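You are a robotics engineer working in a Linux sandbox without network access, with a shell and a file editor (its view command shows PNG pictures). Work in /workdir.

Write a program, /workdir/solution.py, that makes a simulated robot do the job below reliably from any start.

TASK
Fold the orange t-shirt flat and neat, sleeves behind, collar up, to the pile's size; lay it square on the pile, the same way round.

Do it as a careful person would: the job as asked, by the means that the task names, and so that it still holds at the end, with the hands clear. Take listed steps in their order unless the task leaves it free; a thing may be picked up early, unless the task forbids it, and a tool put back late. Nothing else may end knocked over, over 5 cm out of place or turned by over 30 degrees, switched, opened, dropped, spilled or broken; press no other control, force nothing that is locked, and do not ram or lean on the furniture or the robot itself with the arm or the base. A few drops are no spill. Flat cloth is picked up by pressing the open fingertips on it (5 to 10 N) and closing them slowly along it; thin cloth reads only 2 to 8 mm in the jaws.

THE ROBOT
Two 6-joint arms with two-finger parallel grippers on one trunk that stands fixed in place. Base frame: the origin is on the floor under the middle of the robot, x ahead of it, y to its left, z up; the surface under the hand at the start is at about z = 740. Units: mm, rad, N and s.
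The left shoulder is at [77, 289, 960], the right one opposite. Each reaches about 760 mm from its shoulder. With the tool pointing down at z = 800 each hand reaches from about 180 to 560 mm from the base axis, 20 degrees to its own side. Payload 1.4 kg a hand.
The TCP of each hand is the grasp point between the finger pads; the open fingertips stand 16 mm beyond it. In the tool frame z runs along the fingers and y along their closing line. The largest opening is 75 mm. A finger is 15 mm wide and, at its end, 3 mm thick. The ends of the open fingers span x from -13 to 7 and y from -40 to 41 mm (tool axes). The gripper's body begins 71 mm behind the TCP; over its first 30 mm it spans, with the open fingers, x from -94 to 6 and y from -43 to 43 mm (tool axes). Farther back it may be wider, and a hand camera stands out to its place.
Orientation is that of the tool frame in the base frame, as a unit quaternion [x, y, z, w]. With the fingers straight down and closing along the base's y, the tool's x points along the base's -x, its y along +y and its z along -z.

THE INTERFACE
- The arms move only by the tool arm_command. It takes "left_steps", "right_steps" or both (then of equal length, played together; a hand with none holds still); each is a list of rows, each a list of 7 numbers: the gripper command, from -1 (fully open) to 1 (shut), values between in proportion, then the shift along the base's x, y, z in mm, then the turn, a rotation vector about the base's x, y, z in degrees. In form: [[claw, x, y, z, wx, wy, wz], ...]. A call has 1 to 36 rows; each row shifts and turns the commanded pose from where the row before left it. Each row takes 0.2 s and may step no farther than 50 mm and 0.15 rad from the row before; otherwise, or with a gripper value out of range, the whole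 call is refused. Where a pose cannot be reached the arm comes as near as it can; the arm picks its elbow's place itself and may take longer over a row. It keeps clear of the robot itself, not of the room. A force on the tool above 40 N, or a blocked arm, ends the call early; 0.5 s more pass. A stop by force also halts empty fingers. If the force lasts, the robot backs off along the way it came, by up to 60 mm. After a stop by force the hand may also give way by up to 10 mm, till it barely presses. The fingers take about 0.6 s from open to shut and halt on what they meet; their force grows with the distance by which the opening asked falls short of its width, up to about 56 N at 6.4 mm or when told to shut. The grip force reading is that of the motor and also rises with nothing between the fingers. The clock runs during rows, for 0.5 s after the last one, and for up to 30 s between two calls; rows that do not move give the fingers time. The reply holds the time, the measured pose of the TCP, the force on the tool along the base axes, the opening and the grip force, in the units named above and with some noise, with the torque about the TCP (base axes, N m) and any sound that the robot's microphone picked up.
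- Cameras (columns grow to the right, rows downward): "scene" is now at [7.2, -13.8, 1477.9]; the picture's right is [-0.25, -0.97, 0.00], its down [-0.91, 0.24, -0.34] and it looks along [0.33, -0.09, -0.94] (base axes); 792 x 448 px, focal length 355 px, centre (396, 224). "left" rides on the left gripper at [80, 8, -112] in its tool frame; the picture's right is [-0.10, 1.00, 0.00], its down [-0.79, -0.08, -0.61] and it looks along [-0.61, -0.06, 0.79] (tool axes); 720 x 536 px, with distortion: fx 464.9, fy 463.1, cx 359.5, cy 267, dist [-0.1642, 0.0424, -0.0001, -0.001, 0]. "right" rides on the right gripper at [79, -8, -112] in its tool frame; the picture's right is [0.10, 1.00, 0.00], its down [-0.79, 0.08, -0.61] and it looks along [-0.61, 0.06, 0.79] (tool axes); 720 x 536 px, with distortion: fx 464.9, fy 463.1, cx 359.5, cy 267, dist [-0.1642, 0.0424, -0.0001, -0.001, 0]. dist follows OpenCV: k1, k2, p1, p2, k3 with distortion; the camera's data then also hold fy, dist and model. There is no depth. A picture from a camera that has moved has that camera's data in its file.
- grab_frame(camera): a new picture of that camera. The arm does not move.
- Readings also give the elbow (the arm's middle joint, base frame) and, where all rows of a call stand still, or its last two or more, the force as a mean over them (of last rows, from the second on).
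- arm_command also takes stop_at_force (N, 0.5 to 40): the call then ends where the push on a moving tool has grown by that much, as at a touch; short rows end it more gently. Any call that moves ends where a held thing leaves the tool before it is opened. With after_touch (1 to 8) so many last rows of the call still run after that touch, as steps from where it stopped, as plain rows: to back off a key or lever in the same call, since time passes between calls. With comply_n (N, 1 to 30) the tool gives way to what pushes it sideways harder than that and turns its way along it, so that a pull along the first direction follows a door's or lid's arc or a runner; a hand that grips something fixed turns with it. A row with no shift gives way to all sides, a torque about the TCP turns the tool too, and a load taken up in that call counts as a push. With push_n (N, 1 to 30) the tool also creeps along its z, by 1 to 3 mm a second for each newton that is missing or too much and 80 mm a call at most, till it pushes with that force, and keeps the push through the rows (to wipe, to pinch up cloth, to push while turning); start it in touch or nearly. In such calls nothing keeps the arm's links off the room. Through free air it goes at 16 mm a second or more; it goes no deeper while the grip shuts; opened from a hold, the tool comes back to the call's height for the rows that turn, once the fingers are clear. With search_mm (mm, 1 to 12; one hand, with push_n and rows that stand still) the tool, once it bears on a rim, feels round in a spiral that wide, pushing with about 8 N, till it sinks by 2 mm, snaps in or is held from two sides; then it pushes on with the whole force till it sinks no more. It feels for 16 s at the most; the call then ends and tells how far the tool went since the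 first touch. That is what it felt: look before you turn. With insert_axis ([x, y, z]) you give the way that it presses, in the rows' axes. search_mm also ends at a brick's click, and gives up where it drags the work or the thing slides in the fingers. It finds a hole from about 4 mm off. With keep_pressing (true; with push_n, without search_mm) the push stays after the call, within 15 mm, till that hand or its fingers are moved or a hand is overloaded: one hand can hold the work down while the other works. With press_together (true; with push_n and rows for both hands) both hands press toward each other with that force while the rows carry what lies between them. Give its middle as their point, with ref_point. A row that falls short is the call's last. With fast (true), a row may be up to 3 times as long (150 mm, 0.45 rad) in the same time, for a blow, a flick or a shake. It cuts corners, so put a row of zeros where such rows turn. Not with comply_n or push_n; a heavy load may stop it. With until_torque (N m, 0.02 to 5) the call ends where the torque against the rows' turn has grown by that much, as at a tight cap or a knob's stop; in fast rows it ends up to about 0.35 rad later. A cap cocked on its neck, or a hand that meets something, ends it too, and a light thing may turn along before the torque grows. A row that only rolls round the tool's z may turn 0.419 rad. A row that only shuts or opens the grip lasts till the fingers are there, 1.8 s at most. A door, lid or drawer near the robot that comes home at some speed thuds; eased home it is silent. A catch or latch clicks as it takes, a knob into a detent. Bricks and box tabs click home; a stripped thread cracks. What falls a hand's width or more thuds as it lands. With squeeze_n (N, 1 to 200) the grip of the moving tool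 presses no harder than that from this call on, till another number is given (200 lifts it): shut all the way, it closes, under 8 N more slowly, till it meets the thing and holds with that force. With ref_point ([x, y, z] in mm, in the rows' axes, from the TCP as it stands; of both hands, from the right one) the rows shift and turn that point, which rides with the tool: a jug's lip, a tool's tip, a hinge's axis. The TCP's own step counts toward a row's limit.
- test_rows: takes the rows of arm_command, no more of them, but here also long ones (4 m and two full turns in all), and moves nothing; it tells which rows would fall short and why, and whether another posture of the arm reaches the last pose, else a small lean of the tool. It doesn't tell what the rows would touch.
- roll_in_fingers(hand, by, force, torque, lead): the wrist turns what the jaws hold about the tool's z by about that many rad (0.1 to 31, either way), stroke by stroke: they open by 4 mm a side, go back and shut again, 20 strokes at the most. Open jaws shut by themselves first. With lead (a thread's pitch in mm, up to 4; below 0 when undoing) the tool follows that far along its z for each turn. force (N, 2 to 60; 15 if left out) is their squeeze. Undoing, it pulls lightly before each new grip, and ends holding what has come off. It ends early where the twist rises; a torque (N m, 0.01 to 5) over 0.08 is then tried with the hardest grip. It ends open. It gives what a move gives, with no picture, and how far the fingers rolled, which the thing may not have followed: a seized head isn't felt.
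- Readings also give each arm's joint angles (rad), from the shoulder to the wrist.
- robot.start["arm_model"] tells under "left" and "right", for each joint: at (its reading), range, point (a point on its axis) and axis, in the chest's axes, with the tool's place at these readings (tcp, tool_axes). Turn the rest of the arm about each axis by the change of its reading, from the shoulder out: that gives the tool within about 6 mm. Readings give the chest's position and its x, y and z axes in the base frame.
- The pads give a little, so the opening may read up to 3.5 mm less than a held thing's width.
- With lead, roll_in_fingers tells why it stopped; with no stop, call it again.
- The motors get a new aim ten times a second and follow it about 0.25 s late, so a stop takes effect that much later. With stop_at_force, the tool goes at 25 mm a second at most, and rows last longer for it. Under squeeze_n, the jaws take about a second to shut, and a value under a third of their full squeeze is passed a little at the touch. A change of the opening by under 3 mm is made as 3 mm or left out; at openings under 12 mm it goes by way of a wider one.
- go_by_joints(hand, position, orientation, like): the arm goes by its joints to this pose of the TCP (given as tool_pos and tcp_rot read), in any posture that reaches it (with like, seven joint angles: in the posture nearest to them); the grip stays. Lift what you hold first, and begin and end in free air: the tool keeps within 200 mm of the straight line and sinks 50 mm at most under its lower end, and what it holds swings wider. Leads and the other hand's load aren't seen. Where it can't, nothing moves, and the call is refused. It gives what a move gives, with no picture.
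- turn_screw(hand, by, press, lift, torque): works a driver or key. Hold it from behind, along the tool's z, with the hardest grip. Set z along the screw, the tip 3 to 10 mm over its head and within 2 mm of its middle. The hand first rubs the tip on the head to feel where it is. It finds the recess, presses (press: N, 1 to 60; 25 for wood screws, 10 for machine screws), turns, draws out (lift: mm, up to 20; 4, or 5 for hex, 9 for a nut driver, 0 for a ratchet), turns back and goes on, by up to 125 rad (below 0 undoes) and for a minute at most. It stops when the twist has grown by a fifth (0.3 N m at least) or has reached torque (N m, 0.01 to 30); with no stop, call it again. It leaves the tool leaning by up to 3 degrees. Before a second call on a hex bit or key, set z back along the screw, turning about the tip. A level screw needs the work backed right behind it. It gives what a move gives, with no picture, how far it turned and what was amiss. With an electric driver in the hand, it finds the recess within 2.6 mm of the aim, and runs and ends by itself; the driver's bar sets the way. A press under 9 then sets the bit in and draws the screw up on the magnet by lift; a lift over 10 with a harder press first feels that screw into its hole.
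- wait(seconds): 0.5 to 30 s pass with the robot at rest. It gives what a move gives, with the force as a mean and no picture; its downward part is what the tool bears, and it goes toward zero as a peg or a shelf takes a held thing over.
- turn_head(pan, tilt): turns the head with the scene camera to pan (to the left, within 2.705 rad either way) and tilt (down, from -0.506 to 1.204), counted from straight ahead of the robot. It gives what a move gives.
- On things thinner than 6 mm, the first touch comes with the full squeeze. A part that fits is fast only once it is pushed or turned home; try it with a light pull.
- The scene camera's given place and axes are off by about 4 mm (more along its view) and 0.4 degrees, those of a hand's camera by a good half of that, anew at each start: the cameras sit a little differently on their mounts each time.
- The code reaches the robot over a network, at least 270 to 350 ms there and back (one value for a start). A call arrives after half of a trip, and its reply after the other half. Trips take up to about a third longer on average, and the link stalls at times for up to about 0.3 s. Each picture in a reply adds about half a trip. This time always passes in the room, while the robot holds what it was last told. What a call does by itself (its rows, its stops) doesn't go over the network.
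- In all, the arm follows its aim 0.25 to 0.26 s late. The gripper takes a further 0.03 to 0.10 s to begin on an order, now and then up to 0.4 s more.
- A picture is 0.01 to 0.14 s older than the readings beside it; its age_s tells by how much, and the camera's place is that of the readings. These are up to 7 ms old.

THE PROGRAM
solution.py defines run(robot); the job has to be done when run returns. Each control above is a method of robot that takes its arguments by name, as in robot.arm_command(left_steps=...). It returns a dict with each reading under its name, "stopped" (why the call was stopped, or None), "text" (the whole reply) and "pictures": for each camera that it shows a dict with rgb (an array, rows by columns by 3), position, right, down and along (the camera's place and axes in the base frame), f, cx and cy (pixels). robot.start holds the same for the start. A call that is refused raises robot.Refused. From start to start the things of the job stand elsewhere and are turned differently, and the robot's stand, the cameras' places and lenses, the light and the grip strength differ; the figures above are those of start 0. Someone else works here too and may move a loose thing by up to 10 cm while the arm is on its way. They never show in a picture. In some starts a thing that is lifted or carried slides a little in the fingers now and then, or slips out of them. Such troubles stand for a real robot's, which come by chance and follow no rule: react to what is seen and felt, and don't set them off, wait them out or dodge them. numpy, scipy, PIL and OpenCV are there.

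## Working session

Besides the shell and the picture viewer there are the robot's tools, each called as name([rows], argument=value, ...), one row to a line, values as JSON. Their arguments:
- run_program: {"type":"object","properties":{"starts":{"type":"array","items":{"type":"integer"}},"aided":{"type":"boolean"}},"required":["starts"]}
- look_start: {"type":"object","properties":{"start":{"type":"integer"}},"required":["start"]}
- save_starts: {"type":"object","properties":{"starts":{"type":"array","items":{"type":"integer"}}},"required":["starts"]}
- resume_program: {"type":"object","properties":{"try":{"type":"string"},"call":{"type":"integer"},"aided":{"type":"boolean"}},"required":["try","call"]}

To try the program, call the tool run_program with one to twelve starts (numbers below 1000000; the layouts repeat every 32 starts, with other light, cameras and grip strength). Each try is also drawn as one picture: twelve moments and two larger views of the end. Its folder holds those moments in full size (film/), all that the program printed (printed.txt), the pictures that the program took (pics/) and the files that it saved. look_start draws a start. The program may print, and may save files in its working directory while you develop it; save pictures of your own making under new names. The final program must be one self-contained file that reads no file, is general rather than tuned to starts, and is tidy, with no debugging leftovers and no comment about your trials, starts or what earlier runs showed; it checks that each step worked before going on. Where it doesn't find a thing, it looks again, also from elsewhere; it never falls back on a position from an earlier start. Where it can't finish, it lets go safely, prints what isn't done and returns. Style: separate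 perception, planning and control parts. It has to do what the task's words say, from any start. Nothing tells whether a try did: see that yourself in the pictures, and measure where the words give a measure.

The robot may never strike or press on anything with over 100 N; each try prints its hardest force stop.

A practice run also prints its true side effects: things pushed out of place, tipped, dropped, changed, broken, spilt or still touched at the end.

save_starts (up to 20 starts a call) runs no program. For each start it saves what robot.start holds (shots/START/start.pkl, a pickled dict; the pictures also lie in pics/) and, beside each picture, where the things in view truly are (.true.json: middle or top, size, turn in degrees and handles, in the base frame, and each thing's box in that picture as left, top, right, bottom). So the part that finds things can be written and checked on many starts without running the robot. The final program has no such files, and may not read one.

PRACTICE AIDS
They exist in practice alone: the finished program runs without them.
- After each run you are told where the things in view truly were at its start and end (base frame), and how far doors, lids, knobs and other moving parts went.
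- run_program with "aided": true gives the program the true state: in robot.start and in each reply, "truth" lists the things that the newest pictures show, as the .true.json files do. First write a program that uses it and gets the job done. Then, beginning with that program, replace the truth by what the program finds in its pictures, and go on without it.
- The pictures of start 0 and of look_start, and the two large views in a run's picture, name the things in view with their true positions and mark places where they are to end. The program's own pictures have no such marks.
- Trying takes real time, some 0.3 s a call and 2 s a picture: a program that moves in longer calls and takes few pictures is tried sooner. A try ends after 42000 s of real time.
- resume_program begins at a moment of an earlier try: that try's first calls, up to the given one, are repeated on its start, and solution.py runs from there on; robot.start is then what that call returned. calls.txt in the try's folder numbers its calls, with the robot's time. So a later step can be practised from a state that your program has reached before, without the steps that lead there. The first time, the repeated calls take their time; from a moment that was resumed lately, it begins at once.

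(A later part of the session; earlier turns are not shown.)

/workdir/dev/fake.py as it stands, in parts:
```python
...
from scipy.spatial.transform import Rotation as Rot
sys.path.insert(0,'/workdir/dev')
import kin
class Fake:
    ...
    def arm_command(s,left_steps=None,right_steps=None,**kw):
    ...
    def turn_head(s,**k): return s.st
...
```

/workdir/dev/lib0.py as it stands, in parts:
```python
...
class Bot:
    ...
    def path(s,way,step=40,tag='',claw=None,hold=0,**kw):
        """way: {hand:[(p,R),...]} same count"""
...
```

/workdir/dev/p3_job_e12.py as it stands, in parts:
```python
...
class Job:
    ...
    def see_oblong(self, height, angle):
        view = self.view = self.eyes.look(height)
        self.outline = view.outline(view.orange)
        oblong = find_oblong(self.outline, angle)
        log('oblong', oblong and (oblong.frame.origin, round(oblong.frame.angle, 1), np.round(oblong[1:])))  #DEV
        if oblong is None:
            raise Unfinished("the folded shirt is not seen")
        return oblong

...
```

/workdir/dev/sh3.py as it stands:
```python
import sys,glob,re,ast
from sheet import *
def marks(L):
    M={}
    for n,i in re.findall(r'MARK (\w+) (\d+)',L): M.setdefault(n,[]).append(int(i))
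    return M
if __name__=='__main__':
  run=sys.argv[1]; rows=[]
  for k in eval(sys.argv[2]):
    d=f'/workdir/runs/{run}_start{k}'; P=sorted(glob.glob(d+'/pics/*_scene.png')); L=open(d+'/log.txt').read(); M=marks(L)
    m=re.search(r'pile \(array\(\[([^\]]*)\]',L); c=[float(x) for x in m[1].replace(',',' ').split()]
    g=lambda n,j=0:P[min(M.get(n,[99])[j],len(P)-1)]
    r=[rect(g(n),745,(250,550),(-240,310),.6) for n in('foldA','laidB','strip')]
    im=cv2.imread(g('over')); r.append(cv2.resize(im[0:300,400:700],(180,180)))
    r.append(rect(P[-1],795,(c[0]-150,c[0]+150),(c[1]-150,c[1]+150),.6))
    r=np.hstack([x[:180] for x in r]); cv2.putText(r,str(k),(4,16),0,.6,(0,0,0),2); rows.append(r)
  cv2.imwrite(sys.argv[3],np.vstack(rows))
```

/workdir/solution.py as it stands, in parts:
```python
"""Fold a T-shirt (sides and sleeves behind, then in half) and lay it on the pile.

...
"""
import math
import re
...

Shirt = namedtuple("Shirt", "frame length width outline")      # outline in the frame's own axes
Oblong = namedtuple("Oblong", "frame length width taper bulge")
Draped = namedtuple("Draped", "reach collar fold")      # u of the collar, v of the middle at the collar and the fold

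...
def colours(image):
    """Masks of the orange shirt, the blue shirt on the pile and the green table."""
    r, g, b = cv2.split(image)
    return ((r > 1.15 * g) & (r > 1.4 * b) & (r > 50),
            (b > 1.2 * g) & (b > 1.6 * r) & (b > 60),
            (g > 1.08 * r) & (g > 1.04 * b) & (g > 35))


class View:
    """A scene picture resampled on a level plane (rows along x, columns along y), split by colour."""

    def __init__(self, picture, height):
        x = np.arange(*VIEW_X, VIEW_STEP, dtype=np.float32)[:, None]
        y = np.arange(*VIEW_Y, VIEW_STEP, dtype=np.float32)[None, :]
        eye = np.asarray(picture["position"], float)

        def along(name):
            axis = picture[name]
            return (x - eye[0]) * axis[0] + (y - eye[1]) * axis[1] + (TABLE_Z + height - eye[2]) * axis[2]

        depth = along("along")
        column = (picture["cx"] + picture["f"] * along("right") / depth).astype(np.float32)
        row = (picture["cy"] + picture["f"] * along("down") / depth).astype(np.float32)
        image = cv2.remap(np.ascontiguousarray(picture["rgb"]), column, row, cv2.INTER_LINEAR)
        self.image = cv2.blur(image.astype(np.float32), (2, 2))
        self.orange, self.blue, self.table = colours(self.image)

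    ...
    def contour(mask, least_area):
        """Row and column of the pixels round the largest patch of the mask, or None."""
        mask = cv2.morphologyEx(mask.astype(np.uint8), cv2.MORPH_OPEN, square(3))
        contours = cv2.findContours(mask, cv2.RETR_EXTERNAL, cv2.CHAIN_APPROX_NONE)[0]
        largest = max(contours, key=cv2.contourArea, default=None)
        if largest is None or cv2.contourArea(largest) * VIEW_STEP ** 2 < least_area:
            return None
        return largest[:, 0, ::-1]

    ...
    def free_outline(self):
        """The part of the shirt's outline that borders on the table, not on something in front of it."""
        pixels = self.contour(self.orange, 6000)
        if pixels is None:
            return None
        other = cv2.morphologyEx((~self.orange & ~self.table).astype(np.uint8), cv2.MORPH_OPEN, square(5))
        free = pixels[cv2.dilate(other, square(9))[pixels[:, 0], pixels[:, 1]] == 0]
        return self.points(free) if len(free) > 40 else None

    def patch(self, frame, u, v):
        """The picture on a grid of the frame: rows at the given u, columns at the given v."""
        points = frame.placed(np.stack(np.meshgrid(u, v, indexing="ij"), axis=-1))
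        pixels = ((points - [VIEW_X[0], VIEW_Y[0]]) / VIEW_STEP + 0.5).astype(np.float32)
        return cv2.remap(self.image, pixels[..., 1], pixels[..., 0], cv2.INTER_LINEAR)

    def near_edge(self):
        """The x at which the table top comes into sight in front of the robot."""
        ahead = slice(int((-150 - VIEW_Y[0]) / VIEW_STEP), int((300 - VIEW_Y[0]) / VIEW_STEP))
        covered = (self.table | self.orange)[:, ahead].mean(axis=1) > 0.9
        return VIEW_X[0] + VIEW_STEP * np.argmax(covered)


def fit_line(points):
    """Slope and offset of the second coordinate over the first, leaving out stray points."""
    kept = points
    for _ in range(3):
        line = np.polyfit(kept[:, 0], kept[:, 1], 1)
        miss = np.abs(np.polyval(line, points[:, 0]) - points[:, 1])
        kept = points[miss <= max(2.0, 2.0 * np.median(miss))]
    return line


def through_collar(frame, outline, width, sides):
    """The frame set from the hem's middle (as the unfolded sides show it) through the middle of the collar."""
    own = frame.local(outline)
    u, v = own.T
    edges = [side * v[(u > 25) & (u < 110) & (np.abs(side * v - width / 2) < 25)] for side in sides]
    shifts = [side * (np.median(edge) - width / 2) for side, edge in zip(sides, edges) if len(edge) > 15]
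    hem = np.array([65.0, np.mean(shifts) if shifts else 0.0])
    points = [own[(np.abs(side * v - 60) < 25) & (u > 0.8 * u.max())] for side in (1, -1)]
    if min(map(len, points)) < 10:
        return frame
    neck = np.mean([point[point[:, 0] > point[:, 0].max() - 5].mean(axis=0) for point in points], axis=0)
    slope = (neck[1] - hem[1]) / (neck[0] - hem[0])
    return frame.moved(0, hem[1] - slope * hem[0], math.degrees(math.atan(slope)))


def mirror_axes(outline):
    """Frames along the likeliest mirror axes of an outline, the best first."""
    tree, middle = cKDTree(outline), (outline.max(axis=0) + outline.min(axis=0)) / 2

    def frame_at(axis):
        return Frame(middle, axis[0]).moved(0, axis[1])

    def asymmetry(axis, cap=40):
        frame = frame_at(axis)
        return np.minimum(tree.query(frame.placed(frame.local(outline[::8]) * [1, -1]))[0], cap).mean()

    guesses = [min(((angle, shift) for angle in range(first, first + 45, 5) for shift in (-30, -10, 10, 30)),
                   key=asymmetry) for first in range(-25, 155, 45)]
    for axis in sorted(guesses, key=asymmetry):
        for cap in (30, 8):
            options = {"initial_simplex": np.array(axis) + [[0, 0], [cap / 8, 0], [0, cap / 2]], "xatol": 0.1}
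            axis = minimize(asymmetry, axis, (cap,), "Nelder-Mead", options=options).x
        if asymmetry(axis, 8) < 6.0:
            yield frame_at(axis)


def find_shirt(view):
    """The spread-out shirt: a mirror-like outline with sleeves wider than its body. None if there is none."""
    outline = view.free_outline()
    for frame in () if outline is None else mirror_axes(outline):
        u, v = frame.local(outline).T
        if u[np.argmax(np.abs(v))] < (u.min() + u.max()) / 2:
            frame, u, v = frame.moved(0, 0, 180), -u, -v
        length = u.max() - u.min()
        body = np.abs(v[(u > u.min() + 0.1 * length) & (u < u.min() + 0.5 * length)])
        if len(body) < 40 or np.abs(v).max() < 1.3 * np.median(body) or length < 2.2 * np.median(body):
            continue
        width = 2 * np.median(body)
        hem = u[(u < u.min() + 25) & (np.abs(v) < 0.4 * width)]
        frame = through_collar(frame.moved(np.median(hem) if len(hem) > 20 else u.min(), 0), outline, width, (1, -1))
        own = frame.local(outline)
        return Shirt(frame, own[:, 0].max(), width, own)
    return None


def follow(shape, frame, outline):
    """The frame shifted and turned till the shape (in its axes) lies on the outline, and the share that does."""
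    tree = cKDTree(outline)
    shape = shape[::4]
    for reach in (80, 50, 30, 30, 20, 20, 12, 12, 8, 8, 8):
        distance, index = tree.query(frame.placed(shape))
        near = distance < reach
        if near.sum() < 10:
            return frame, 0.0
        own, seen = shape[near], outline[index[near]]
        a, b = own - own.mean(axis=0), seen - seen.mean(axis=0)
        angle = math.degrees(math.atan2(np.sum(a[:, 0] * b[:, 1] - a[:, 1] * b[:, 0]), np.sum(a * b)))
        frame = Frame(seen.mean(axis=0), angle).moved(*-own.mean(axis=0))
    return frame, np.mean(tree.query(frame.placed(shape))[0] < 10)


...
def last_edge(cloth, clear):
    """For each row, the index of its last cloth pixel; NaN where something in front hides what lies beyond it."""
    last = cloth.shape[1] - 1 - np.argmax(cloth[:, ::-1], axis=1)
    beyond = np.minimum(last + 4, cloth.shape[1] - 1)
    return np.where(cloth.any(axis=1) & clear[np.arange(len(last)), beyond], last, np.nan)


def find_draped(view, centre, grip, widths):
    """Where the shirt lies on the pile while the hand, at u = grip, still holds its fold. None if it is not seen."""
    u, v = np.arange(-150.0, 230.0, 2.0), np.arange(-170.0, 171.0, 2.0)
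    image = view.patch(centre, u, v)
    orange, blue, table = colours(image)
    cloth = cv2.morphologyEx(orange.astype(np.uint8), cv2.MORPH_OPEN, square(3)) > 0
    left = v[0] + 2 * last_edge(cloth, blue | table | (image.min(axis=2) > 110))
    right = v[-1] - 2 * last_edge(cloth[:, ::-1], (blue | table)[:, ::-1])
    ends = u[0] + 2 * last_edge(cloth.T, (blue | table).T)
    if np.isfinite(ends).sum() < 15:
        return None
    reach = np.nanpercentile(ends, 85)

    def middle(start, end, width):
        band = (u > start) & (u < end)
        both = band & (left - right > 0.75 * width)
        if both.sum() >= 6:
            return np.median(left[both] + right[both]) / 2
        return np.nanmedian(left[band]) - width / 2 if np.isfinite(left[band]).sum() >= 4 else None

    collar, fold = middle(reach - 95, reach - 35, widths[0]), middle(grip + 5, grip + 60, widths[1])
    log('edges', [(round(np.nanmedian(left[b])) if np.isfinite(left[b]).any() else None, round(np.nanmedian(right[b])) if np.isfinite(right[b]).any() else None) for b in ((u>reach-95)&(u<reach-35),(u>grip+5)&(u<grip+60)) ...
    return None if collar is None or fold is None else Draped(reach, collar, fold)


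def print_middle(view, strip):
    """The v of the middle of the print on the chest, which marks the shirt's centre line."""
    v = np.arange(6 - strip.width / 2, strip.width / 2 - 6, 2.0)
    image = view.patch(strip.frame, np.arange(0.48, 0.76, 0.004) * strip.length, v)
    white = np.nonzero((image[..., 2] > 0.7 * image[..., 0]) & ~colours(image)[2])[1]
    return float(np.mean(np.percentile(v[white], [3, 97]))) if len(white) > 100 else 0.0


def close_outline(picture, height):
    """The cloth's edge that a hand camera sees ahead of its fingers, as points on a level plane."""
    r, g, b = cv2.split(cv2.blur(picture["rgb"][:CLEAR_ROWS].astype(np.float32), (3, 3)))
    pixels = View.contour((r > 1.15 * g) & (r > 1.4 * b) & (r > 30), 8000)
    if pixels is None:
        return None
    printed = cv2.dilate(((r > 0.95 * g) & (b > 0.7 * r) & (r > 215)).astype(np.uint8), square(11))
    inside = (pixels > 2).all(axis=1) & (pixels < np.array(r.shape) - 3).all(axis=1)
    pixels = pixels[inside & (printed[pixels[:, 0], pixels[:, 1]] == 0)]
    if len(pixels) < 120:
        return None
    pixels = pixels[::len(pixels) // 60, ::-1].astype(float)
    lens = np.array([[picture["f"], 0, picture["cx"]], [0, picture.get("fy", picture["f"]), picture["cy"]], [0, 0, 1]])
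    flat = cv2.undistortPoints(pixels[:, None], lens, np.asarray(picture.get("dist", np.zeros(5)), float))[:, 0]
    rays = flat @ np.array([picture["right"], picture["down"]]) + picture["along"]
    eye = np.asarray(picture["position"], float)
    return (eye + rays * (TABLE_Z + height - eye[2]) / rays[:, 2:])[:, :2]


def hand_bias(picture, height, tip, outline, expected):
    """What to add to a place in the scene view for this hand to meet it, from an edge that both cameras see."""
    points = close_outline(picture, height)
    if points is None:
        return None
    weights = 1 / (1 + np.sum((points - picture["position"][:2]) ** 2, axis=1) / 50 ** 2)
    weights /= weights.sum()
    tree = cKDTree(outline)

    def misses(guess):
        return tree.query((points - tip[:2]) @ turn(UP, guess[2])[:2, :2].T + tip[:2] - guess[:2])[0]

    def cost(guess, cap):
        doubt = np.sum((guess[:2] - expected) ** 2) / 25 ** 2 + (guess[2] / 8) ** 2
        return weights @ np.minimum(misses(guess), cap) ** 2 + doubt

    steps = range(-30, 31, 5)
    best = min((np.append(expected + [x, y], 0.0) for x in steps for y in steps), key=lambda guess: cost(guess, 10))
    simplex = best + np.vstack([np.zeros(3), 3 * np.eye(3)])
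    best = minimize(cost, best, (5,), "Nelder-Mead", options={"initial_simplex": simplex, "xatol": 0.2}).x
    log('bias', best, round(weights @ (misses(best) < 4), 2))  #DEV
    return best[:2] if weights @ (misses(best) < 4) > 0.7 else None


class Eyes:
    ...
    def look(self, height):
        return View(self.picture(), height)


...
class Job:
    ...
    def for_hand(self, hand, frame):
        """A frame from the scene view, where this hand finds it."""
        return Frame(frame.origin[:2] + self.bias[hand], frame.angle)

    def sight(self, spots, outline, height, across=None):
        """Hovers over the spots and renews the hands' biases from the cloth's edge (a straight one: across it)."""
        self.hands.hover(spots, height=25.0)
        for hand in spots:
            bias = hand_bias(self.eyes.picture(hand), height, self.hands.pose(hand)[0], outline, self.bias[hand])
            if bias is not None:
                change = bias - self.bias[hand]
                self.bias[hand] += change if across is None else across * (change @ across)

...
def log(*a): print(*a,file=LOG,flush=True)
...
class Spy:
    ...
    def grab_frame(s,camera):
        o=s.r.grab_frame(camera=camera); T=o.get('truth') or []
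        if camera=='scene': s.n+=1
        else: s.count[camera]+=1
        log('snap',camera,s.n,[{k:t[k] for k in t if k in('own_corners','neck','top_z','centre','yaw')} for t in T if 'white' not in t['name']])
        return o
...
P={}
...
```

View /tmp/a.png

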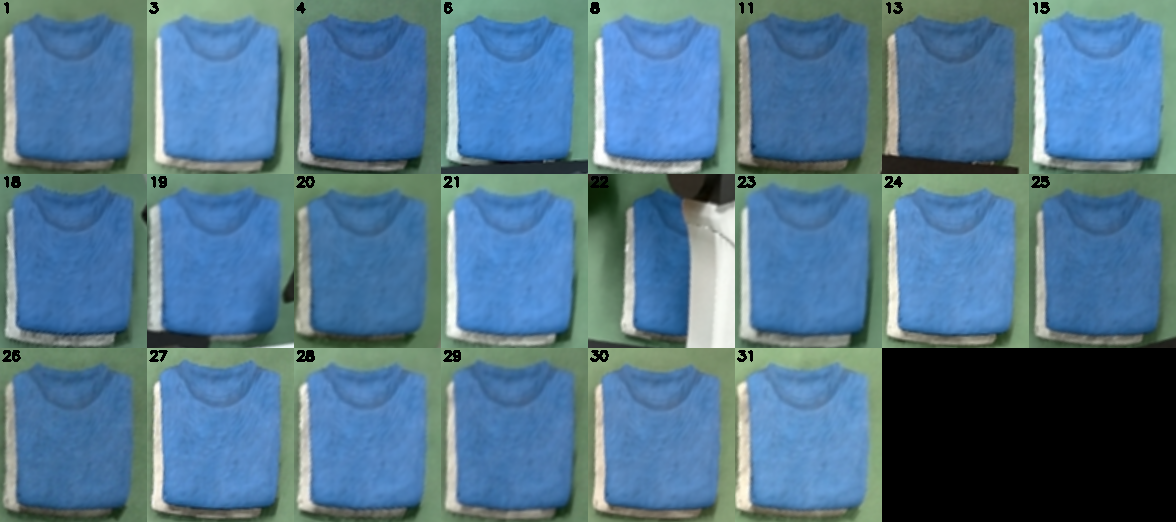

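```bash
mkdir -p /workdir/fin && cd /workdir/fin && cat > a_head.py <<'EOF'
"""Fold a T-shirt, sides and sleeves behind and then in half, and lay it on the pile.

The shirt is slid round till its collar points to the left. Each side is pinched along its fold line, lifted till
it hangs, and laid back on itself, so that it ends underneath. The strip that this leaves is pinched at its middle,
hangs doubled from the hand, and is drawn over the pile with the collar on top.

Units are mm, N and degrees. A Frame on a garment has u from its lower edge toward the collar, v to the left of that.
"""
import math
from collections import namedtuple

import cv2
import numpy as np
from scipy.optimize import minimize
from scipy.spatial import cKDTree
from scipy.spatial.transform import Rotation

TABLE_Z = 740.0
PILE_HEIGHT = 42.0
HANDS = ("left", "right")
FULL_OPENING = 75.0
TIP = np.array([-3.0, 0.0, 16.0])      # middle of the fingertips, in tool axes
UP = np.array([0.0, 0.0, 1.0])


class Setback(Exception):
    """A step went wrong; it may be tried again after a new look."""


class Unfinished(Exception):
    """The job cannot be carried on; the message says what is not done."""


# ---------------------------------------------------------------- geometry

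def turn(axis, degrees):
    axis = np.asarray(axis, float)
    return cv2.Rodrigues(axis * math.radians(degrees) / np.linalg.norm(axis))[0]


def rotvec(matrix):
    return Rotation.from_matrix(matrix).as_rotvec()


def pointing_down(yaw):
    """Fingers straight down, closing along the v of a frame that is turned by yaw."""
    return turn(UP, yaw) @ np.diag([-1.0, 1.0, -1.0])


def yaw_of(tool):
    return math.degrees(math.atan2(-tool[0, 1], tool[1, 1]))


def wrapped(degrees):
    return (degrees + 180.0) % 360.0 - 180.0


def at_height(point, height):
    return np.array([point[0], point[1], TABLE_Z + height])


class Frame:
    """A level frame; calling it gives the base-frame point at (u, v, height over the table)."""

    def __init__(self, origin, angle):
        self.origin = at_height(origin, 0.0)
        self.angle = wrapped(angle)
        self.u, self.v, _ = turn(UP, angle).T

    def __call__(self, u, v, height=0.0):
        return self.origin + u * self.u + v * self.v + height * UP

    def moved(self, u, v, angle=0.0):
        return Frame(self(u, v), self.angle + angle)

    def local(self, points):
        return (np.asarray(points)[..., :2] - self.origin[:2]) @ np.array([self.u[:2], self.v[:2]]).T

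    def placed(self, points):
        return points @ np.array([self.u[:2], self.v[:2]]) + self.origin[:2]

    def toward(self, other, part, pivot):
        """The frame on its way to the other one, its point (pivot, 0) going in a straight line."""
        middle = (1 - part) * self(pivot, 0) + part * other(pivot, 0)
        return Frame(middle, self.angle + part * wrapped(other.angle - self.angle)).moved(-pivot, 0)


EOF
cat > b_see.py <<'EOF'
# ---------------------------------------------------------------- perception

VIEW_X, VIEW_Y, VIEW_STEP = (140.0, 900.0), (-720.0, 640.0), 2.0
CLEAR_ROWS = 180        # rows of a hand camera's picture that the fingers never cover

Shirt = namedtuple("Shirt", "frame length width outline")       # the outline is in the frame's own axes
HalfFolded = namedtuple("HalfFolded", "frame outline fold")     # fold: the folded edge as a line, v over u
Oblong = namedtuple("Oblong", "frame length width outline")
Strip = namedtuple("Strip", "frame length width outline middle chest centre")
Draped = namedtuple("Draped", "reach collar fold")      # u of the collar; v of the middle at the collar, at the fold


def square(size):
    return np.ones((size, size), np.uint8)


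def opened(mask, size):
    return cv2.morphologyEx(mask.astype(np.uint8), cv2.MORPH_OPEN, square(size))


def colours(image):
    """Masks of the orange shirt, the blue shirt on the pile and the green table."""
    r, g, b = cv2.split(image)
    return ((r > 1.15 * g) & (r > 1.4 * b) & (r > 50),
            (b > 1.2 * g) & (b > 1.6 * r) & (b > 60),
            (g > 1.08 * r) & (g > 1.04 * b) & (g > 35))


def contour(mask, least_pixels):
    """Row and column of the pixels round the largest patch of the mask, or None."""
    contours = cv2.findContours(opened(mask, 3), cv2.RETR_EXTERNAL, cv2.CHAIN_APPROX_NONE)[0]
    largest = max(contours, key=cv2.contourArea, default=None)
    if largest is None or cv2.contourArea(largest) < least_pixels:
        return None
    return largest[:, 0, ::-1]


class View:
    """A scene picture resampled on a level plane (rows along x, columns along y), split by colour."""

    def __init__(self, picture, height):
        x = np.arange(*VIEW_X, VIEW_STEP, dtype=np.float32)[:, None]
        y = np.arange(*VIEW_Y, VIEW_STEP, dtype=np.float32)[None, :]
        eye = np.asarray(picture["position"], float)

        def along(name):
            axis = picture[name]
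            return (x - eye[0]) * axis[0] + (y - eye[1]) * axis[1] + (TABLE_Z + height - eye[2]) * axis[2]

        depth = along("along")
        column = (picture["cx"] + picture["f"] * along("right") / depth).astype(np.float32)
        row = (picture["cy"] + picture["f"] * along("down") / depth).astype(np.float32)
        image = cv2.remap(np.ascontiguousarray(picture["rgb"]), column, row, cv2.INTER_LINEAR)
        self.height = height
        self.image = cv2.blur(image.astype(np.float32), (2, 2))
        self.orange, self.blue, self.table = colours(self.image)

    @staticmethod
    def points(pixels):
        return (pixels - 0.5) * VIEW_STEP + [VIEW_X[0], VIEW_Y[0]]

    def outline(self, mask):
        pixels = contour(mask, 3000)
        return None if pixels is None else self.points(pixels)

    def free_outline(self):
        """The part of the shirt's outline that borders on the table, not on something in front of it."""
        pixels = contour(self.orange, 1500)
        if pixels is None:
            return None
        other = cv2.dilate(opened(~self.orange & ~self.table, 5), square(9))
        free = pixels[other[pixels[:, 0], pixels[:, 1]] == 0]
        return self.points(free) if len(free) > 40 else None

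    def patch(self, frame, u, v):
        """The picture on a grid of the frame: rows at the given u, columns at the given v."""
        points = frame.placed(np.stack(np.meshgrid(u, v, indexing="ij"), axis=-1))
        pixels = ((points - [VIEW_X[0], VIEW_Y[0]]) / VIEW_STEP + 0.5).astype(np.float32)
        return cv2.remap(self.image, pixels[..., 1], pixels[..., 0], cv2.INTER_LINEAR)

    def near_edge(self):
        """The x at which the table top comes into sight in front of the robot."""
        ahead = slice(int((-150 - VIEW_Y[0]) / VIEW_STEP), int((300 - VIEW_Y[0]) / VIEW_STEP))
        covered = (self.table | self.orange)[:, ahead].mean(axis=1) > 0.9
        return VIEW_X[0] + VIEW_STEP * np.argmax(covered)

    def change(self, earlier, colour):
        """The area that the thing of that colour has covered or bared since the earlier view, as far as it shows."""
        changed = (getattr(self, colour) & earlier.table) | (getattr(earlier, colour) & self.table)
        return opened(changed, 5).sum() * VIEW_STEP ** 2


def fit_line(points):
    """Slope and offset of the second coordinate over the first, leaving out stray points."""
    kept = points
    for _ in range(3):
        line = np.polyfit(kept[:, 0], kept[:, 1], 1)
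        miss = np.abs(np.polyval(line, points[:, 0]) - points[:, 1])
        kept = points[miss <= max(2.0, 2.0 * np.median(miss))]
    return line


def mirror_axes(outline):
    """Frames along the likeliest mirror axes of an outline, the best first."""
    tree, middle = cKDTree(outline), (outline.max(axis=0) + outline.min(axis=0)) / 2

    def frame_at(axis):
        return Frame(middle, axis[0]).moved(0, axis[1])

    def asymmetry(axis, cap=40):
        frame = frame_at(axis)
        return np.minimum(tree.query(frame.placed(frame.local(outline[::8]) * [1, -1]))[0], cap).mean()

    guesses = [min(((angle, shift) for angle in range(first, first + 45, 5) for shift in (-30, -10, 10, 30)),
                   key=asymmetry) for first in range(-25, 155, 45)]
    for axis in sorted(guesses, key=asymmetry):
        for cap in (30, 8):
            options = {"initial_simplex": np.array(axis) + [[0, 0], [cap / 8, 0], [0, cap / 2]], "xatol": 0.1}
            axis = minimize(asymmetry, axis, (cap,), "Nelder-Mead", options=options).x
        if asymmetry(axis, 8) < 6.0:
            yield frame_at(axis)


def through_collar(frame, outline, width, sides):
    """The frame set from the hem's middle (as the unfolded sides show it) through the middle of the collar."""
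    own = frame.local(outline)
    u, v = own.T
    edges = [side * v[(u > 25) & (u < 110) & (np.abs(side * v - width / 2) < 25)] for side in sides]
    shifts = [side * (np.median(edge) - width / 2) for side, edge in zip(sides, edges) if len(edge) > 15]
    hem = np.array([65.0, np.mean(shifts) if shifts else 0.0])
    points = [own[(np.abs(side * v - 60) < 25) & (u > 0.8 * u.max())] for side in (1, -1)]
    if min(map(len, points)) < 10:
        return frame
    neck = np.mean([point[point[:, 0] > point[:, 0].max() - 5].mean(axis=0) for point in points], axis=0)
    slope = (neck[1] - hem[1]) / (neck[0] - hem[0])
    return frame.moved(0, hem[1] - slope * hem[0], math.degrees(math.atan(slope)))


def find_shirt(view):
    """The spread-out shirt: a mirror-like outline with sleeves wider than its body. None if there is none."""
    outline = view.free_outline()
    for frame in () if outline is None else mirror_axes(outline):
        u, v = frame.local(outline).T
        if u[np.argmax(np.abs(v))] < (u.min() + u.max()) / 2:
            frame, u, v = frame.moved(0, 0, 180), -u, -v
        length = u.max() - u.min()
        body = np.abs(v[(u > u.min() + 0.1 * length) & (u < u.min() + 0.5 * length)])
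        if len(body) < 40 or np.abs(v).max() < 1.3 * np.median(body) or not 2.2 < length / np.median(body) < 3.2:
            continue
        width = 2 * np.median(body)
        hem = u[(u < u.min() + 25) & (np.abs(v) < 0.4 * width)]
        frame = through_collar(frame.moved(np.median(hem) if len(hem) > 20 else u.min(), 0), outline, width, (1, -1))
        own = frame.local(outline)
        return Shirt(frame, own[:, 0].max(), width, own)
    return None


def follow(shape, frame, outline):
    """The frame shifted and turned till the shape (in its axes) lies on the outline, and the share that does."""
    tree = cKDTree(outline)
    shape = shape[::4]
    for reach in (80, 50, 30, 30, 20, 20, 12, 12, 8, 8, 8):
        distance, index = tree.query(frame.placed(shape))
        near = distance < reach
        if near.sum() < 10:
            return frame, 0.0
        own, seen = shape[near], outline[index[near]]
        a, b = own - own.mean(axis=0), seen - seen.mean(axis=0)
        angle = math.degrees(math.atan2(np.sum(a[:, 0] * b[:, 1] - a[:, 1] * b[:, 0]), np.sum(a * b)))
        frame = Frame(seen.mean(axis=0), angle).moved(*-own.mean(axis=0))
    return frame, np.mean(tree.query(frame.placed(shape))[0] < 10)


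def find_half_folded(view, shirt):
    """The shirt with the side at its +v folded under, known by its other side. None if it does not lie so."""
    outline = view.free_outline()
    if outline is None:
        return None
    shape = shirt.outline[shirt.outline[:, 1] < 50]
    centred = shirt.frame.moved(*shirt.frame.local(outline).mean(axis=0) - shape.mean(axis=0) - [0, 55])
    frame, share = max((follow(shape, guess, outline) for guess in (shirt.frame, centred)), key=lambda fit: fit[1])
    if share < 0.55:
        return None
    frame = through_collar(frame, outline, shirt.width, (-1,))
    own = frame.local(outline)
    edge = own[(own[:, 0] > 30) & (own[:, 0] < 0.9 * shirt.length) & (own[:, 1] > 35)]
    if len(edge) < 40 or np.percentile(edge[:, 1], 80) > 0.42 * shirt.width:
        return None
    return HalfFolded(frame, outline, fit_line(edge))


def find_oblong(outline, angle):
    """A folded garment that lies lengthwise roughly along angle; the frame is in the middle of its lower edge."""
    if outline is None:
        return None
    middle, _, tilt = cv2.minAreaRect(outline.astype(np.float32))
    frame = Frame(middle, (tilt - angle + 45) % 90 - 45 + angle)
    own = frame.local(outline)
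    half = own.max(axis=0)
    sides = [own[(np.abs(own[:, 0] + 0.08 * half[0]) < 0.72 * half[0]) & (side * own[:, 1] > 0)] for side in (1, -1)]
    if min(map(len, sides)) < 20:
        return None
    left, right = (fit_line(side) for side in sides)
    frame = frame.moved(0, (left[1] + right[1]) / 2, math.degrees(math.atan((left[0] + right[0]) / 2)))
    u, v = frame.local(outline).T
    width = left[1] - right[1]
    lower = u[(u < 0) & (np.abs(v) < 0.4 * width)]
    if len(lower) < 10:
        return None
    start = np.percentile(lower, 35)
    return Oblong(frame.moved(start, 0), u.max() - start, width, outline)


def collar_contrast(view, oblong):
    """How strongly a collar's band shows against the plain cloth in the upper end of a folded garment."""
    image = view.patch(oblong.frame, np.arange(0.62, 0.9, 0.01) * oblong.length, np.arange(-20.0, 21.0, 2.0))
    shade = np.log(image.sum(axis=2).mean(axis=1) + 1)
    return np.max(np.minimum(shade[:-10], shade[10:]) - shade[5:-5])


def find_pile(view):
    """The top shirt of the pile, its frame pointing to its collar. None if it is not seen whole."""
    outline = view.outline(view.blue)
    oblongs = [oblong for oblong in (find_oblong(outline, angle) for angle in (0, 90, 180, 270))
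               if oblong is not None and 1.12 < oblong.length / oblong.width < 1.45]
    return max(oblongs, key=lambda oblong: collar_contrast(view, oblong), default=None)


def sides_at(oblong, part):
    """The v of the left and the right side of a folded garment at that part of its length, or None."""
    own = oblong.frame.local(oblong.outline) - [part * oblong.length, 0]
    own = own[np.abs(own[:, 0]) < min(50, 0.55 * (1 - part) * oblong.length)]
    middle = (own[:, 1].max() + own[:, 1].min()) / 2
    sides = [own[side * (own[:, 1] - middle) > 40] for side in (1, -1)]
    return np.array([fit_line(side)[1] for side in sides]) if min(map(len, sides)) > 15 else None


def print_middle(view, oblong):
    """The v of the middle of the print on the chest, which marks the shirt's centre line."""
    v = np.arange(6 - oblong.width / 2, oblong.width / 2 - 6, 2.0)
    image = view.patch(oblong.frame, np.arange(0.48, 0.76, 0.004) * oblong.length, v)
    white = np.nonzero((image[..., 2] > 0.7 * image[..., 0]) & ~colours(image)[2])[1]
    return float(np.mean(np.percentile(v[white], [3, 97]))) if len(white) > 100 else 0.0


def find_strip(view, shirt):
    """The shirt with both sides folded under, with the v of its sides half way and at the chest. Else None."""
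    oblong = find_oblong(view.outline(view.orange), shirt.frame.angle)
    if oblong is None or abs(oblong.length / shirt.length - 1) > 0.12 or oblong.width > 0.6 * shirt.width:
        return None
    middle, chest = sides_at(oblong, 0.48), sides_at(oblong, 0.84)
    return None if middle is None or chest is None else Strip(*oblong, middle, chest, print_middle(view, oblong))


def last_edge(cloth, clear):
    """For each row, the index of its last cloth pixel; NaN where something in front hides what lies beyond it."""
    last = cloth.shape[1] - 1 - np.argmax(cloth[:, ::-1], axis=1)
    beyond = np.minimum(last + 4, cloth.shape[1] - 1)
    return np.where(cloth.any(axis=1) & clear[np.arange(len(last)), beyond], last, np.nan)


def find_draped(view, centre, grip, strip):
    """Where the shirt lies on the pile while the hand, at u = grip, still holds its fold. None if it is not seen."""
    u, v = np.arange(-150.0, 230.0, 2.0), np.arange(-170.0, 171.0, 2.0)
    image = view.patch(centre, u, v)
    orange, blue, table = colours(image)
    cloth = opened(orange, 3) > 0
    left = v[0] + 2 * last_edge(cloth, blue | table | (image.min(axis=2) > 110))
    right = v[-1] - 2 * last_edge(cloth[:, ::-1], (blue | table)[:, ::-1])
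    ends = u[0] + 2 * last_edge(cloth.T, (blue | table).T)
    if np.isfinite(ends).sum() < 15:
        return None
    reach = np.nanpercentile(ends, 85)

    def middle(start, end, width):
        band = (u > start) & (u < end)
        both = band & (left - right > 0.75 * width)
        if both.sum() >= 6:
            return np.median(left[both] + right[both]) / 2
        return np.nanmedian(left[band]) - width / 2 if np.isfinite(left[band]).sum() >= 4 else None

    collar = middle(reach - 95, reach - 35, np.ptp(strip.chest))
    fold = middle(grip + 5, grip + 60, np.ptp(strip.middle))
    return None if collar is None or fold is None else Draped(reach, collar, fold)


def edge_misses(package, pile):
    """How far the lower, right, upper and left edge of the folded shirt lie beyond those of the pile."""
    own, under = (pile.frame.local(oblong.outline) for oblong in (package, pile))
    return np.concatenate([under.min(axis=0) - own.min(axis=0), own.max(axis=0) - under.max(axis=0)])


def close_outline(picture, height):
    """The cloth's edge that a hand camera sees ahead of its fingers, as points on a level plane."""
    r, g, b = cv2.split(cv2.blur(picture["rgb"][:CLEAR_ROWS].astype(np.float32), (3, 3)))
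    pixels = contour((r > 1.15 * g) & (r > 1.4 * b) & (r > 30), 2000)
    if pixels is None:
        return None
    printed = cv2.dilate(((r > 0.95 * g) & (b > 0.7 * r) & (r > 215)).astype(np.uint8), square(11))
    inside = (pixels > 2).all(axis=1) & (pixels < np.array(r.shape) - 3).all(axis=1)
    pixels = pixels[inside & (printed[pixels[:, 0], pixels[:, 1]] == 0)]
    if len(pixels) < 120:
        return None
    pixels = pixels[::len(pixels) // 60, ::-1].astype(float)
    lens = np.array([[picture["f"], 0, picture["cx"]], [0, picture.get("fy", picture["f"]), picture["cy"]], [0, 0, 1]])
    flat = cv2.undistortPoints(pixels[:, None], lens, np.asarray(picture.get("dist", np.zeros(5)), float))[:, 0]
    rays = flat @ np.array([picture["right"], picture["down"]]) + picture["along"]
    eye = np.asarray(picture["position"], float)
    return (eye + rays * (TABLE_Z + height - eye[2]) / rays[:, 2:])[:, :2]


def hand_bias(picture, height, tip, outline, expected):
    """What to add to a place in the scene view for this hand to meet it, from an edge that both cameras see."""
    points = close_outline(picture, height)
    if points is None:
        return None
    weights = 1 / (1 + np.sum((points - picture["position"][:2]) ** 2, axis=1) / 50 ** 2)
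    weights /= weights.sum()
    tree = cKDTree(outline)

    def misses(guess):
        return tree.query((points - tip[:2]) @ turn(UP, guess[2])[:2, :2].T + tip[:2] - guess[:2])[0]

    def cost(guess, cap):
        doubt = np.sum((guess[:2] - expected) ** 2) / 25 ** 2 + (guess[2] / 8) ** 2
        return weights @ np.minimum(misses(guess), cap) ** 2 + doubt

    steps = range(-30, 31, 5)
    best = min((np.append(expected + [x, y], 0.0) for x in steps for y in steps), key=lambda guess: cost(guess, 10))
    simplex = best + np.vstack([np.zeros(3), 3 * np.eye(3)])
    best = minimize(cost, best, (5,), "Nelder-Mead", options={"initial_simplex": simplex, "xatol": 0.2}).x
    return best[:2] if weights @ (misses(best) < 4) > 0.7 else None


EOF
cat > c_plan.py <<'EOF'
# ---------------------------------------------------------------- planning

SIDE_GRIPS = {"left": 0.905, "right": 0.06}     # along the shirt, as parts of its length
SIDE_TILTS = {"left": 0.0, "right": 2.0}        # against the sag of the wrist, so that both fingertips bear
SIDE_OPENING = 45.0
HALF_OPENING = 72.0
FLAP_OVERLAP = 14.0

# How far inward and how high each hand goes to fold the first side under.
FIRST_WAYS = {"left": ((4, 22), (92, 120), (205, 155), (102, 81), (14, 20), (-22, 10)),
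              "right": ((4, 22), (85, 108), (190, 140), (95, 73), (14, 20), (-22, 10))}

# A pose of the fingertips, the opening there and the length of the rows that lead to it. None means as before.
Key = namedtuple("Key", "tip tool opening step", defaults=(None, None, 45.0))


class Arm:
    """Closed-form reach test of one arm, with its dimensions taken from the arm model."""

    def __init__(self, model, chest):
        point = np.array(model["point"]) + chest
        axis = np.array(model["axis"])
        tool = np.array(model["tool_axes"]).T
        self.base = point[0, :2]
        self.shoulder = np.array([np.linalg.norm(point[1, :2] - self.base), point[1, 2]])
        self.upper = np.linalg.norm(point[3] - point[1])
        self.fore = np.linalg.norm(point[4] - point[3])
        wrist = point[6] + axis[6] * np.dot(point[5] - point[6], axis[6])
        self.link = np.linalg.norm(wrist - point[4])
        self.wrist = tool.T @ (wrist - np.array(model["tcp"]) - chest)
        bend = math.acos(np.dot(point[3] - point[1], point[4] - point[3]) / self.upper / self.fore)
        self.elbow_offset = model["at"][3] - bend
        self.pitch_limit = model["range"][4][1] - 0.08

    def heading(self, point):
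        return math.degrees(math.atan2(point[1] - self.base[1], point[0] - self.base[0]))

    def reaches(self, tip, tool):
        wrist = tip + tool @ (self.wrist - TIP)
        out = wrist[:2] - self.base
        radius = np.linalg.norm(out)
        pitch = math.atan2(tool[:2, 2] @ out / radius, tool[2, 2]) % (2 * math.pi)
        r = radius - self.link * math.sin(pitch) - self.shoulder[0]
        z = wrist[2] - self.link * math.cos(pitch) - self.shoulder[1]
        cos_bend = (r * r + z * z - self.upper ** 2 - self.fore ** 2) / (2 * self.upper * self.fore)
        if not -0.96 < cos_bend < 0.88:
            return False
        bend = math.acos(cos_bend)
        shoulder = math.atan2(r, z) - math.atan2(self.fore * math.sin(bend), self.upper + self.fore * cos_bend)
        return abs(pitch - shoulder - bend - self.elbow_offset) < self.pitch_limit

    def leaned(self, tip, tool, axis=None):
        """The tool orientation nearest to the given one, leaning outward, that reaches the tip; or None."""
        side = np.array([tip[1] - self.base[1], self.base[0] - tip[0], 0.0])
        axis = side if axis is None or axis @ side == 0 else axis * np.sign(axis @ side)
        candidates = (turn(axis, lean) @ tool for lean in range(70))
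        return next((candidate for candidate in candidates if self.reaches(tip, candidate)), None)

    def level_tool(self, tip, yaw):
        """Fingers down, leaning no more than the reach needs, if possible with both fingertips at one height."""
        tool = pointing_down(yaw)
        leaned = self.leaned(tip + 15 * UP, tool, tool[:, 1])
        if leaned is None or leaned[2, 2] > -math.cos(math.radians(35)):
            leaned = self.leaned(tip + 15 * UP, tool)
        return tool if leaned is None else leaned

    def sink(self, tip, force):
        """How far the aim must lie under a surface for this soft arm to press on it with that force."""
        radius = np.linalg.norm(tip[:2] - self.base)
        return float(np.clip(force / 0.7 * (radius / 290.0) ** 1.4, 7.0, 32.0))


def work_place(table_edge, pile):
    """Where the shirt's hem is to lie for folding: collar to the left, on the table, clear of the pile."""
    left_most = max(pile.frame(u, pile.width / 2)[1] for u in (0, pile.length))
    return Frame((max(402.0, table_edge + 160), max(-185.0, left_most + 62)), 94)


def lies_at(shirt, goal):
    return abs(wrapped(shirt.frame.angle - 90)) < 13 and np.linalg.norm(shirt.frame.origin - goal.origin) < 85


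def plan_turn(arms, shirt, goal):
    """Keys that press on two points of the shirt and slide it, flat and taut, to the frame goal."""
    start = shirt.frame
    points, yaws = {}, {}
    for hand, v, x, span, twist in (("left", 0.435, 605, (0.6, 0.7), 45), ("right", -0.315, 262, (0.125, 0.29), 100)):
        u = (x - start(0, v * shirt.width)[0]) / max(start.u[0], 0.5)
        points[hand] = np.array([np.clip(u, span[0] * shirt.length, span[1] * shirt.length), v * shirt.width])
        yaws[hand] = arms[hand].heading(start(*points[hand])) - twist
    middle = np.mean(list(points.values()), axis=0)
    keys = {hand: [] for hand in HANDS}
    for part in np.linspace(0, 1, 7):
        frame = start.toward(goal, part, shirt.length / 2)
        for hand, point in points.items():
            tip = frame(*(point + 6 * part * (point - middle) / np.linalg.norm(point - middle)))
            tool = pointing_down(yaws[hand] + wrapped(frame.angle - start.angle))
            keys[hand].append(Key(tip - arms[hand].sink(tip, 6.0) * UP, tool, 0.0, 32.0 if part else 11.0))
    return keys


def strip_widths(shirt, pile):
    """Width between the side folds at each hand.

    It is the pile's at the chest. Half way down, the two flaps just overlap, so that one pinch takes them both.
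    """
    chest, middle = pile.width - 2, shirt.width / 2 - FLAP_OVERLAP
    slope = (chest - middle) / (0.85 - 0.48)
    return {hand: middle + slope * (SIDE_GRIPS[hand] - 0.48) for hand in HANDS}


def plan_first_side(shirt, pile):
    """The fold line's distance from the centre line at each hand, and the hands' ways.

    At the shoulder the line lies a little farther out, to keep the sleeve clear of the second fold.
    """
    widths = strip_widths(shirt, pile)
    return {"left": widths["left"] / 2 + 5, "right": widths["right"] / 2 - 2}, FIRST_WAYS


def plan_second_side(shirt, pile, first_fold):
    """The same for the second side. It makes up for the first, and goes no farther than the cloth between allows."""
    lines, ways = {}, {}
    for (hand, width), back in zip(strip_widths(shirt, pile).items(), (0, 12)):
        folded = np.polyval(first_fold, SIDE_GRIPS[hand] * shirt.length)
        lines[hand] = float(np.clip(width - folded, width / 2 - 8, width / 2 + 8))
        span = lines[hand] + folded - SIDE_OPENING / 2
        ways[hand] = ((2, 22), (0.65 * span, 0.78 * span), (span + back + 14, span + 16), (span + back - 2, span + 2),
                      (back + 12, 20), (back - 6, 10))
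    return lines, ways


def side_spot(arm, hand, frame, u, v):
    """The pose in which a hand pinches the shirt's side at (u, v)."""
    tip = frame(u, v)
    tool = arm.level_tool(tip, frame.angle - (180 if hand == "left" else 0))
    return Key(tip, tool @ turn([1, 0, 0], SIDE_TILTS[hand]), SIDE_OPENING)


def plan_side_fold(grips, tools, inward, ways):
    """Keys that lift the pinched line over the shirt till the flap hangs free, and lay it back on the flap.

    The hands keep the line between them taut.
    """
    apart = math.dist(grips["left"][:2], grips["right"][:2]) + 9
    along = np.cross(inward, UP)
    along *= np.sign(along @ (grips["left"] - grips["right"]))
    keys = {hand: [] for hand in HANDS}
    for i, points in enumerate(zip(*(ways[hand] for hand in HANDS))):
        left, right = (at_height(grips[hand], height) + over * inward for hand, (over, height) in zip(HANDS, points))
        gap = (left - right) @ along
        more = math.sqrt(apart ** 2 - math.dist(left, right) ** 2 + gap ** 2) - gap
        for hand, tip in zip(HANDS, (left + more / 2 * along, right - more / 2 * along)):
            keys[hand].append(Key(tip, None if i else tools[hand], None, 40.0 if i < 3 else 30.0))
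    return keys


def half_line(strip):
    """The (u, v) at which to pinch the strip: where its flaps overlap, with the collar's half a little longer."""
    middle = strip.middle.mean()
    return strip.length / 2 - 9, middle + float(np.clip(0.8 * (middle - strip.centre), -10, 10))


class Laying:
    """Keys that draw the doubled shirt, hanging from the hand, over the pile from its far end.

    far and near are how much to the left of the pile's middle the hand passes over its two ends.
    """

    def __init__(self, arm, centre, tool, hanging):
        self.centre, self.hanging = centre, hanging
        self.grip = 27 - hanging / 2        # the u at which the draw ends, short of the pile's near edge
        yaw = max(centre.angle - 90, arm.heading(centre(self.grip - 25, 0)) - 112)
        self.tool = turn(UP, yaw - yaw_of(tool)) @ tool

    def key(self, u, v, height, step):
        """Close to the trunk the hand leans away from it."""
        tip = self.centre(u, v, PILE_HEIGHT + height)
        return Key(tip, turn(self.centre.v, np.interp(tip[0], [193, 215], [22, 0])) @ self.tool, None, step)

    def above(self, far):
        return self.key(1.07 * self.hanging, far, self.hanging + 55, 35.0)

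    def aside(self):
        """Out of the camera's view of the pile, the shirt hanging clear of it."""
        return Key(at_height((230, -490), PILE_HEIGHT + self.hanging + 55), self.tool, None, 35.0)

    def draw(self, far, near):
        return [self.key(1.02 * self.hanging, far, self.hanging - 5, 25.0),
                self.key(0.26 * self.hanging, (far + near) / 2, 0.51 * self.hanging, 28.0),
                self.key(self.grip, near, 35, 25.0)]

    def lift(self, near):
        return [self.key(0.26 * self.hanging, near, 0.61 * self.hanging, 35.0),
                self.key(0.66 * self.hanging, near, self.hanging + 25, 35.0)]

    def set_down(self, overhang, near):
        """Pulls the collar, which overhangs the pile's far edge, home and lowers the fold."""
        return self.key(self.grip - float(np.clip(overhang, 12, 45)), near, 20, 15.0)


EOF
cat > d_ctl.py <<'EOF'
# ---------------------------------------------------------------- control

HEAD_POSES = ((-0.1, 1.1), (-0.45, 1.0), (0.25, 1.0))
PINCH_TILTS = (0.0, 4.0, -4.0, 8.0, -8.0, 0.0)


class Eyes:
    """Turns the head and takes the pictures."""

    def __init__(self, robot):
        self.robot = robot
        self.head = None
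        self.face(HEAD_POSES[0])

    def face(self, pose):
        if pose != self.head:
            self.robot.turn_head(pan=pose[0], tilt=pose[1])
            self.head = pose

    def picture(self, camera):
        return self.robot.grab_frame(camera=camera)["pictures"][camera]

    def search(self, finder, height):
        """What the finder makes of the scene, if need be with the head turned elsewhere, and the last view."""
        for pose in HEAD_POSES:
            self.face(pose)
            view = View(self.picture("scene"), height)
            found = finder(view)
            if found is not None:
                break
        return found, view

    def find(self, name, finder, height):
        found, view = self.search(finder, height)
        if found is None:
            raise Setback(name + " is not seen")
        return found, view

    def has_moved(self, earlier, colour):
        return View(self.picture("scene"), earlier.height).change(earlier, colour) > 1500


class Hands:
    """Moves the fingertips of one or both hands through key poses."""

    def __init__(self, robot):
        self.robot = robot
        self.reading = robot.start
        chest = np.array(self.reading["chest position"])
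        self.arms = {hand: Arm(self.reading["arm_model"][hand], chest) for hand in HANDS}
        self.aim = {hand: Key(*self.pose(hand), min(self.width(hand), FULL_OPENING)) for hand in HANDS}
        self.unsure = set()     # hands whose aim was taken from a reading under load

    def pose(self, hand):
        tool = Rotation.from_quat(self.reading[hand + "_tcp_rot"]).as_matrix()
        return np.array(self.reading[hand + "_tool_pos"], float) + tool @ TIP, tool

    def width(self, hand):
        return float(self.reading[hand + "_width"])

    def holds(self, hand):
        return self.aim[hand].opening == 0 and self.width(hand) >= 1.3

    def adopt(self, hand):
        self.aim[hand] = Key(*self.pose(hand), self.aim[hand].opening)

    def reachable(self, hand, key):
        tool = self.arms[hand].leaned(key.tip, key.tool)
        return key if tool is None else key._replace(tool=tool)

    def between(self, starts, goals):
        """Evenly spaced poses from starts to goals."""
        turns = {hand: rotvec(goal.tool @ starts[hand].tool.T) for hand, goal in goals.items()}
        count = max(max(math.ceil(np.linalg.norm(goal.tip - starts[hand].tip) / goal.step - 1e-6),
                        math.ceil(np.linalg.norm(turns[hand]) / 0.135), 1) for hand, goal in goals.items())
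        return [{hand: self.reachable(hand, Key(
            (1 - part) * starts[hand].tip + part * goal.tip,
            cv2.Rodrigues(part * turns[hand])[0] @ starts[hand].tool,
            (1 - part) * starts[hand].opening + part * goal.opening)) for hand, goal in goals.items()}
            for part in np.arange(1, count + 1) / count]

    @staticmethod
    def rows(starts, goals):
        """One row for each hand, or as many equal ones as the limits of a row ask for."""
        steps = {hand: (goal.tip - goal.tool @ TIP - starts[hand].tip + starts[hand].tool @ TIP,
                        rotvec(goal.tool @ starts[hand].tool.T)) for hand, goal in goals.items()}
        count = max(max(math.ceil(np.linalg.norm(shift) / 49.5), math.ceil(np.linalg.norm(spin) / 0.148), 1)
                    for shift, spin in steps.values())
        return [{hand: [float(np.clip(1 - 2 * goals[hand].opening / FULL_OPENING, -1, 1)),
                        *map(float, shift / count), *map(float, np.degrees(spin / count))]
                 for hand, (shift, spin) in steps.items()}] * count

    def move(self, keys):
        """Plays the keys (a list for each hand). False if a stop or a row that fell short cut the move off."""
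        poses, last = [], self.aim
        for step in zip(*keys.values()):
            goals = {hand: self.reachable(hand, Key(
                key.tip, last[hand].tool if key.tool is None else key.tool,
                last[hand].opening if key.opening is None else key.opening, key.step))
                for hand, key in zip(keys, step)}
            poses += self.between(last, goals)
            last = goals
        while poses:
            rows, aim = [], dict(self.aim)
            while poses and len(rows) + len(more := self.rows(aim, poses[0])) <= 36:
                rows += more
                aim.update(poses.pop(0))
            self.reading = self.robot.arm_command(**{hand + "_steps": [row[hand] for row in rows] for hand in keys})
            self.aim = aim
            if self.reading["stopped"] or "out of reach" in self.reading["text"]:
                for hand in keys:
                    self.adopt(hand)
                self.unsure.update(keys)
                return False
        return True

    def go(self, keys, holding=False):
        """Like move, but after a cut it carries on to the keys that are left. False if held cloth is lost."""
        while True:
            whole = self.move(keys)
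            if holding and not all(map(self.holds, keys)):
                return False
            hand, own = next(iter(keys.items()))
            nearest = int(np.argmin([np.linalg.norm(key.tip - self.aim[hand].tip) for key in own]))
            if whole or nearest == len(own) - 1:
                return True
            keys = {hand: own[nearest + 1:] for hand, own in keys.items()}

    def carry(self, hand, keys):
        if not self.go({hand: keys}, holding=True):
            raise Setback("the shirt slipped out of the fingers")

    def hover(self, spots, way=85.0, height=20.0):
        """Brings the fingertips from above to just over the spots (a Key for each hand)."""
        return self.move({hand: [spot._replace(tip=spot.tip + way * UP, step=50.0),
                                 spot._replace(tip=spot.tip + height * UP, step=35.0)]
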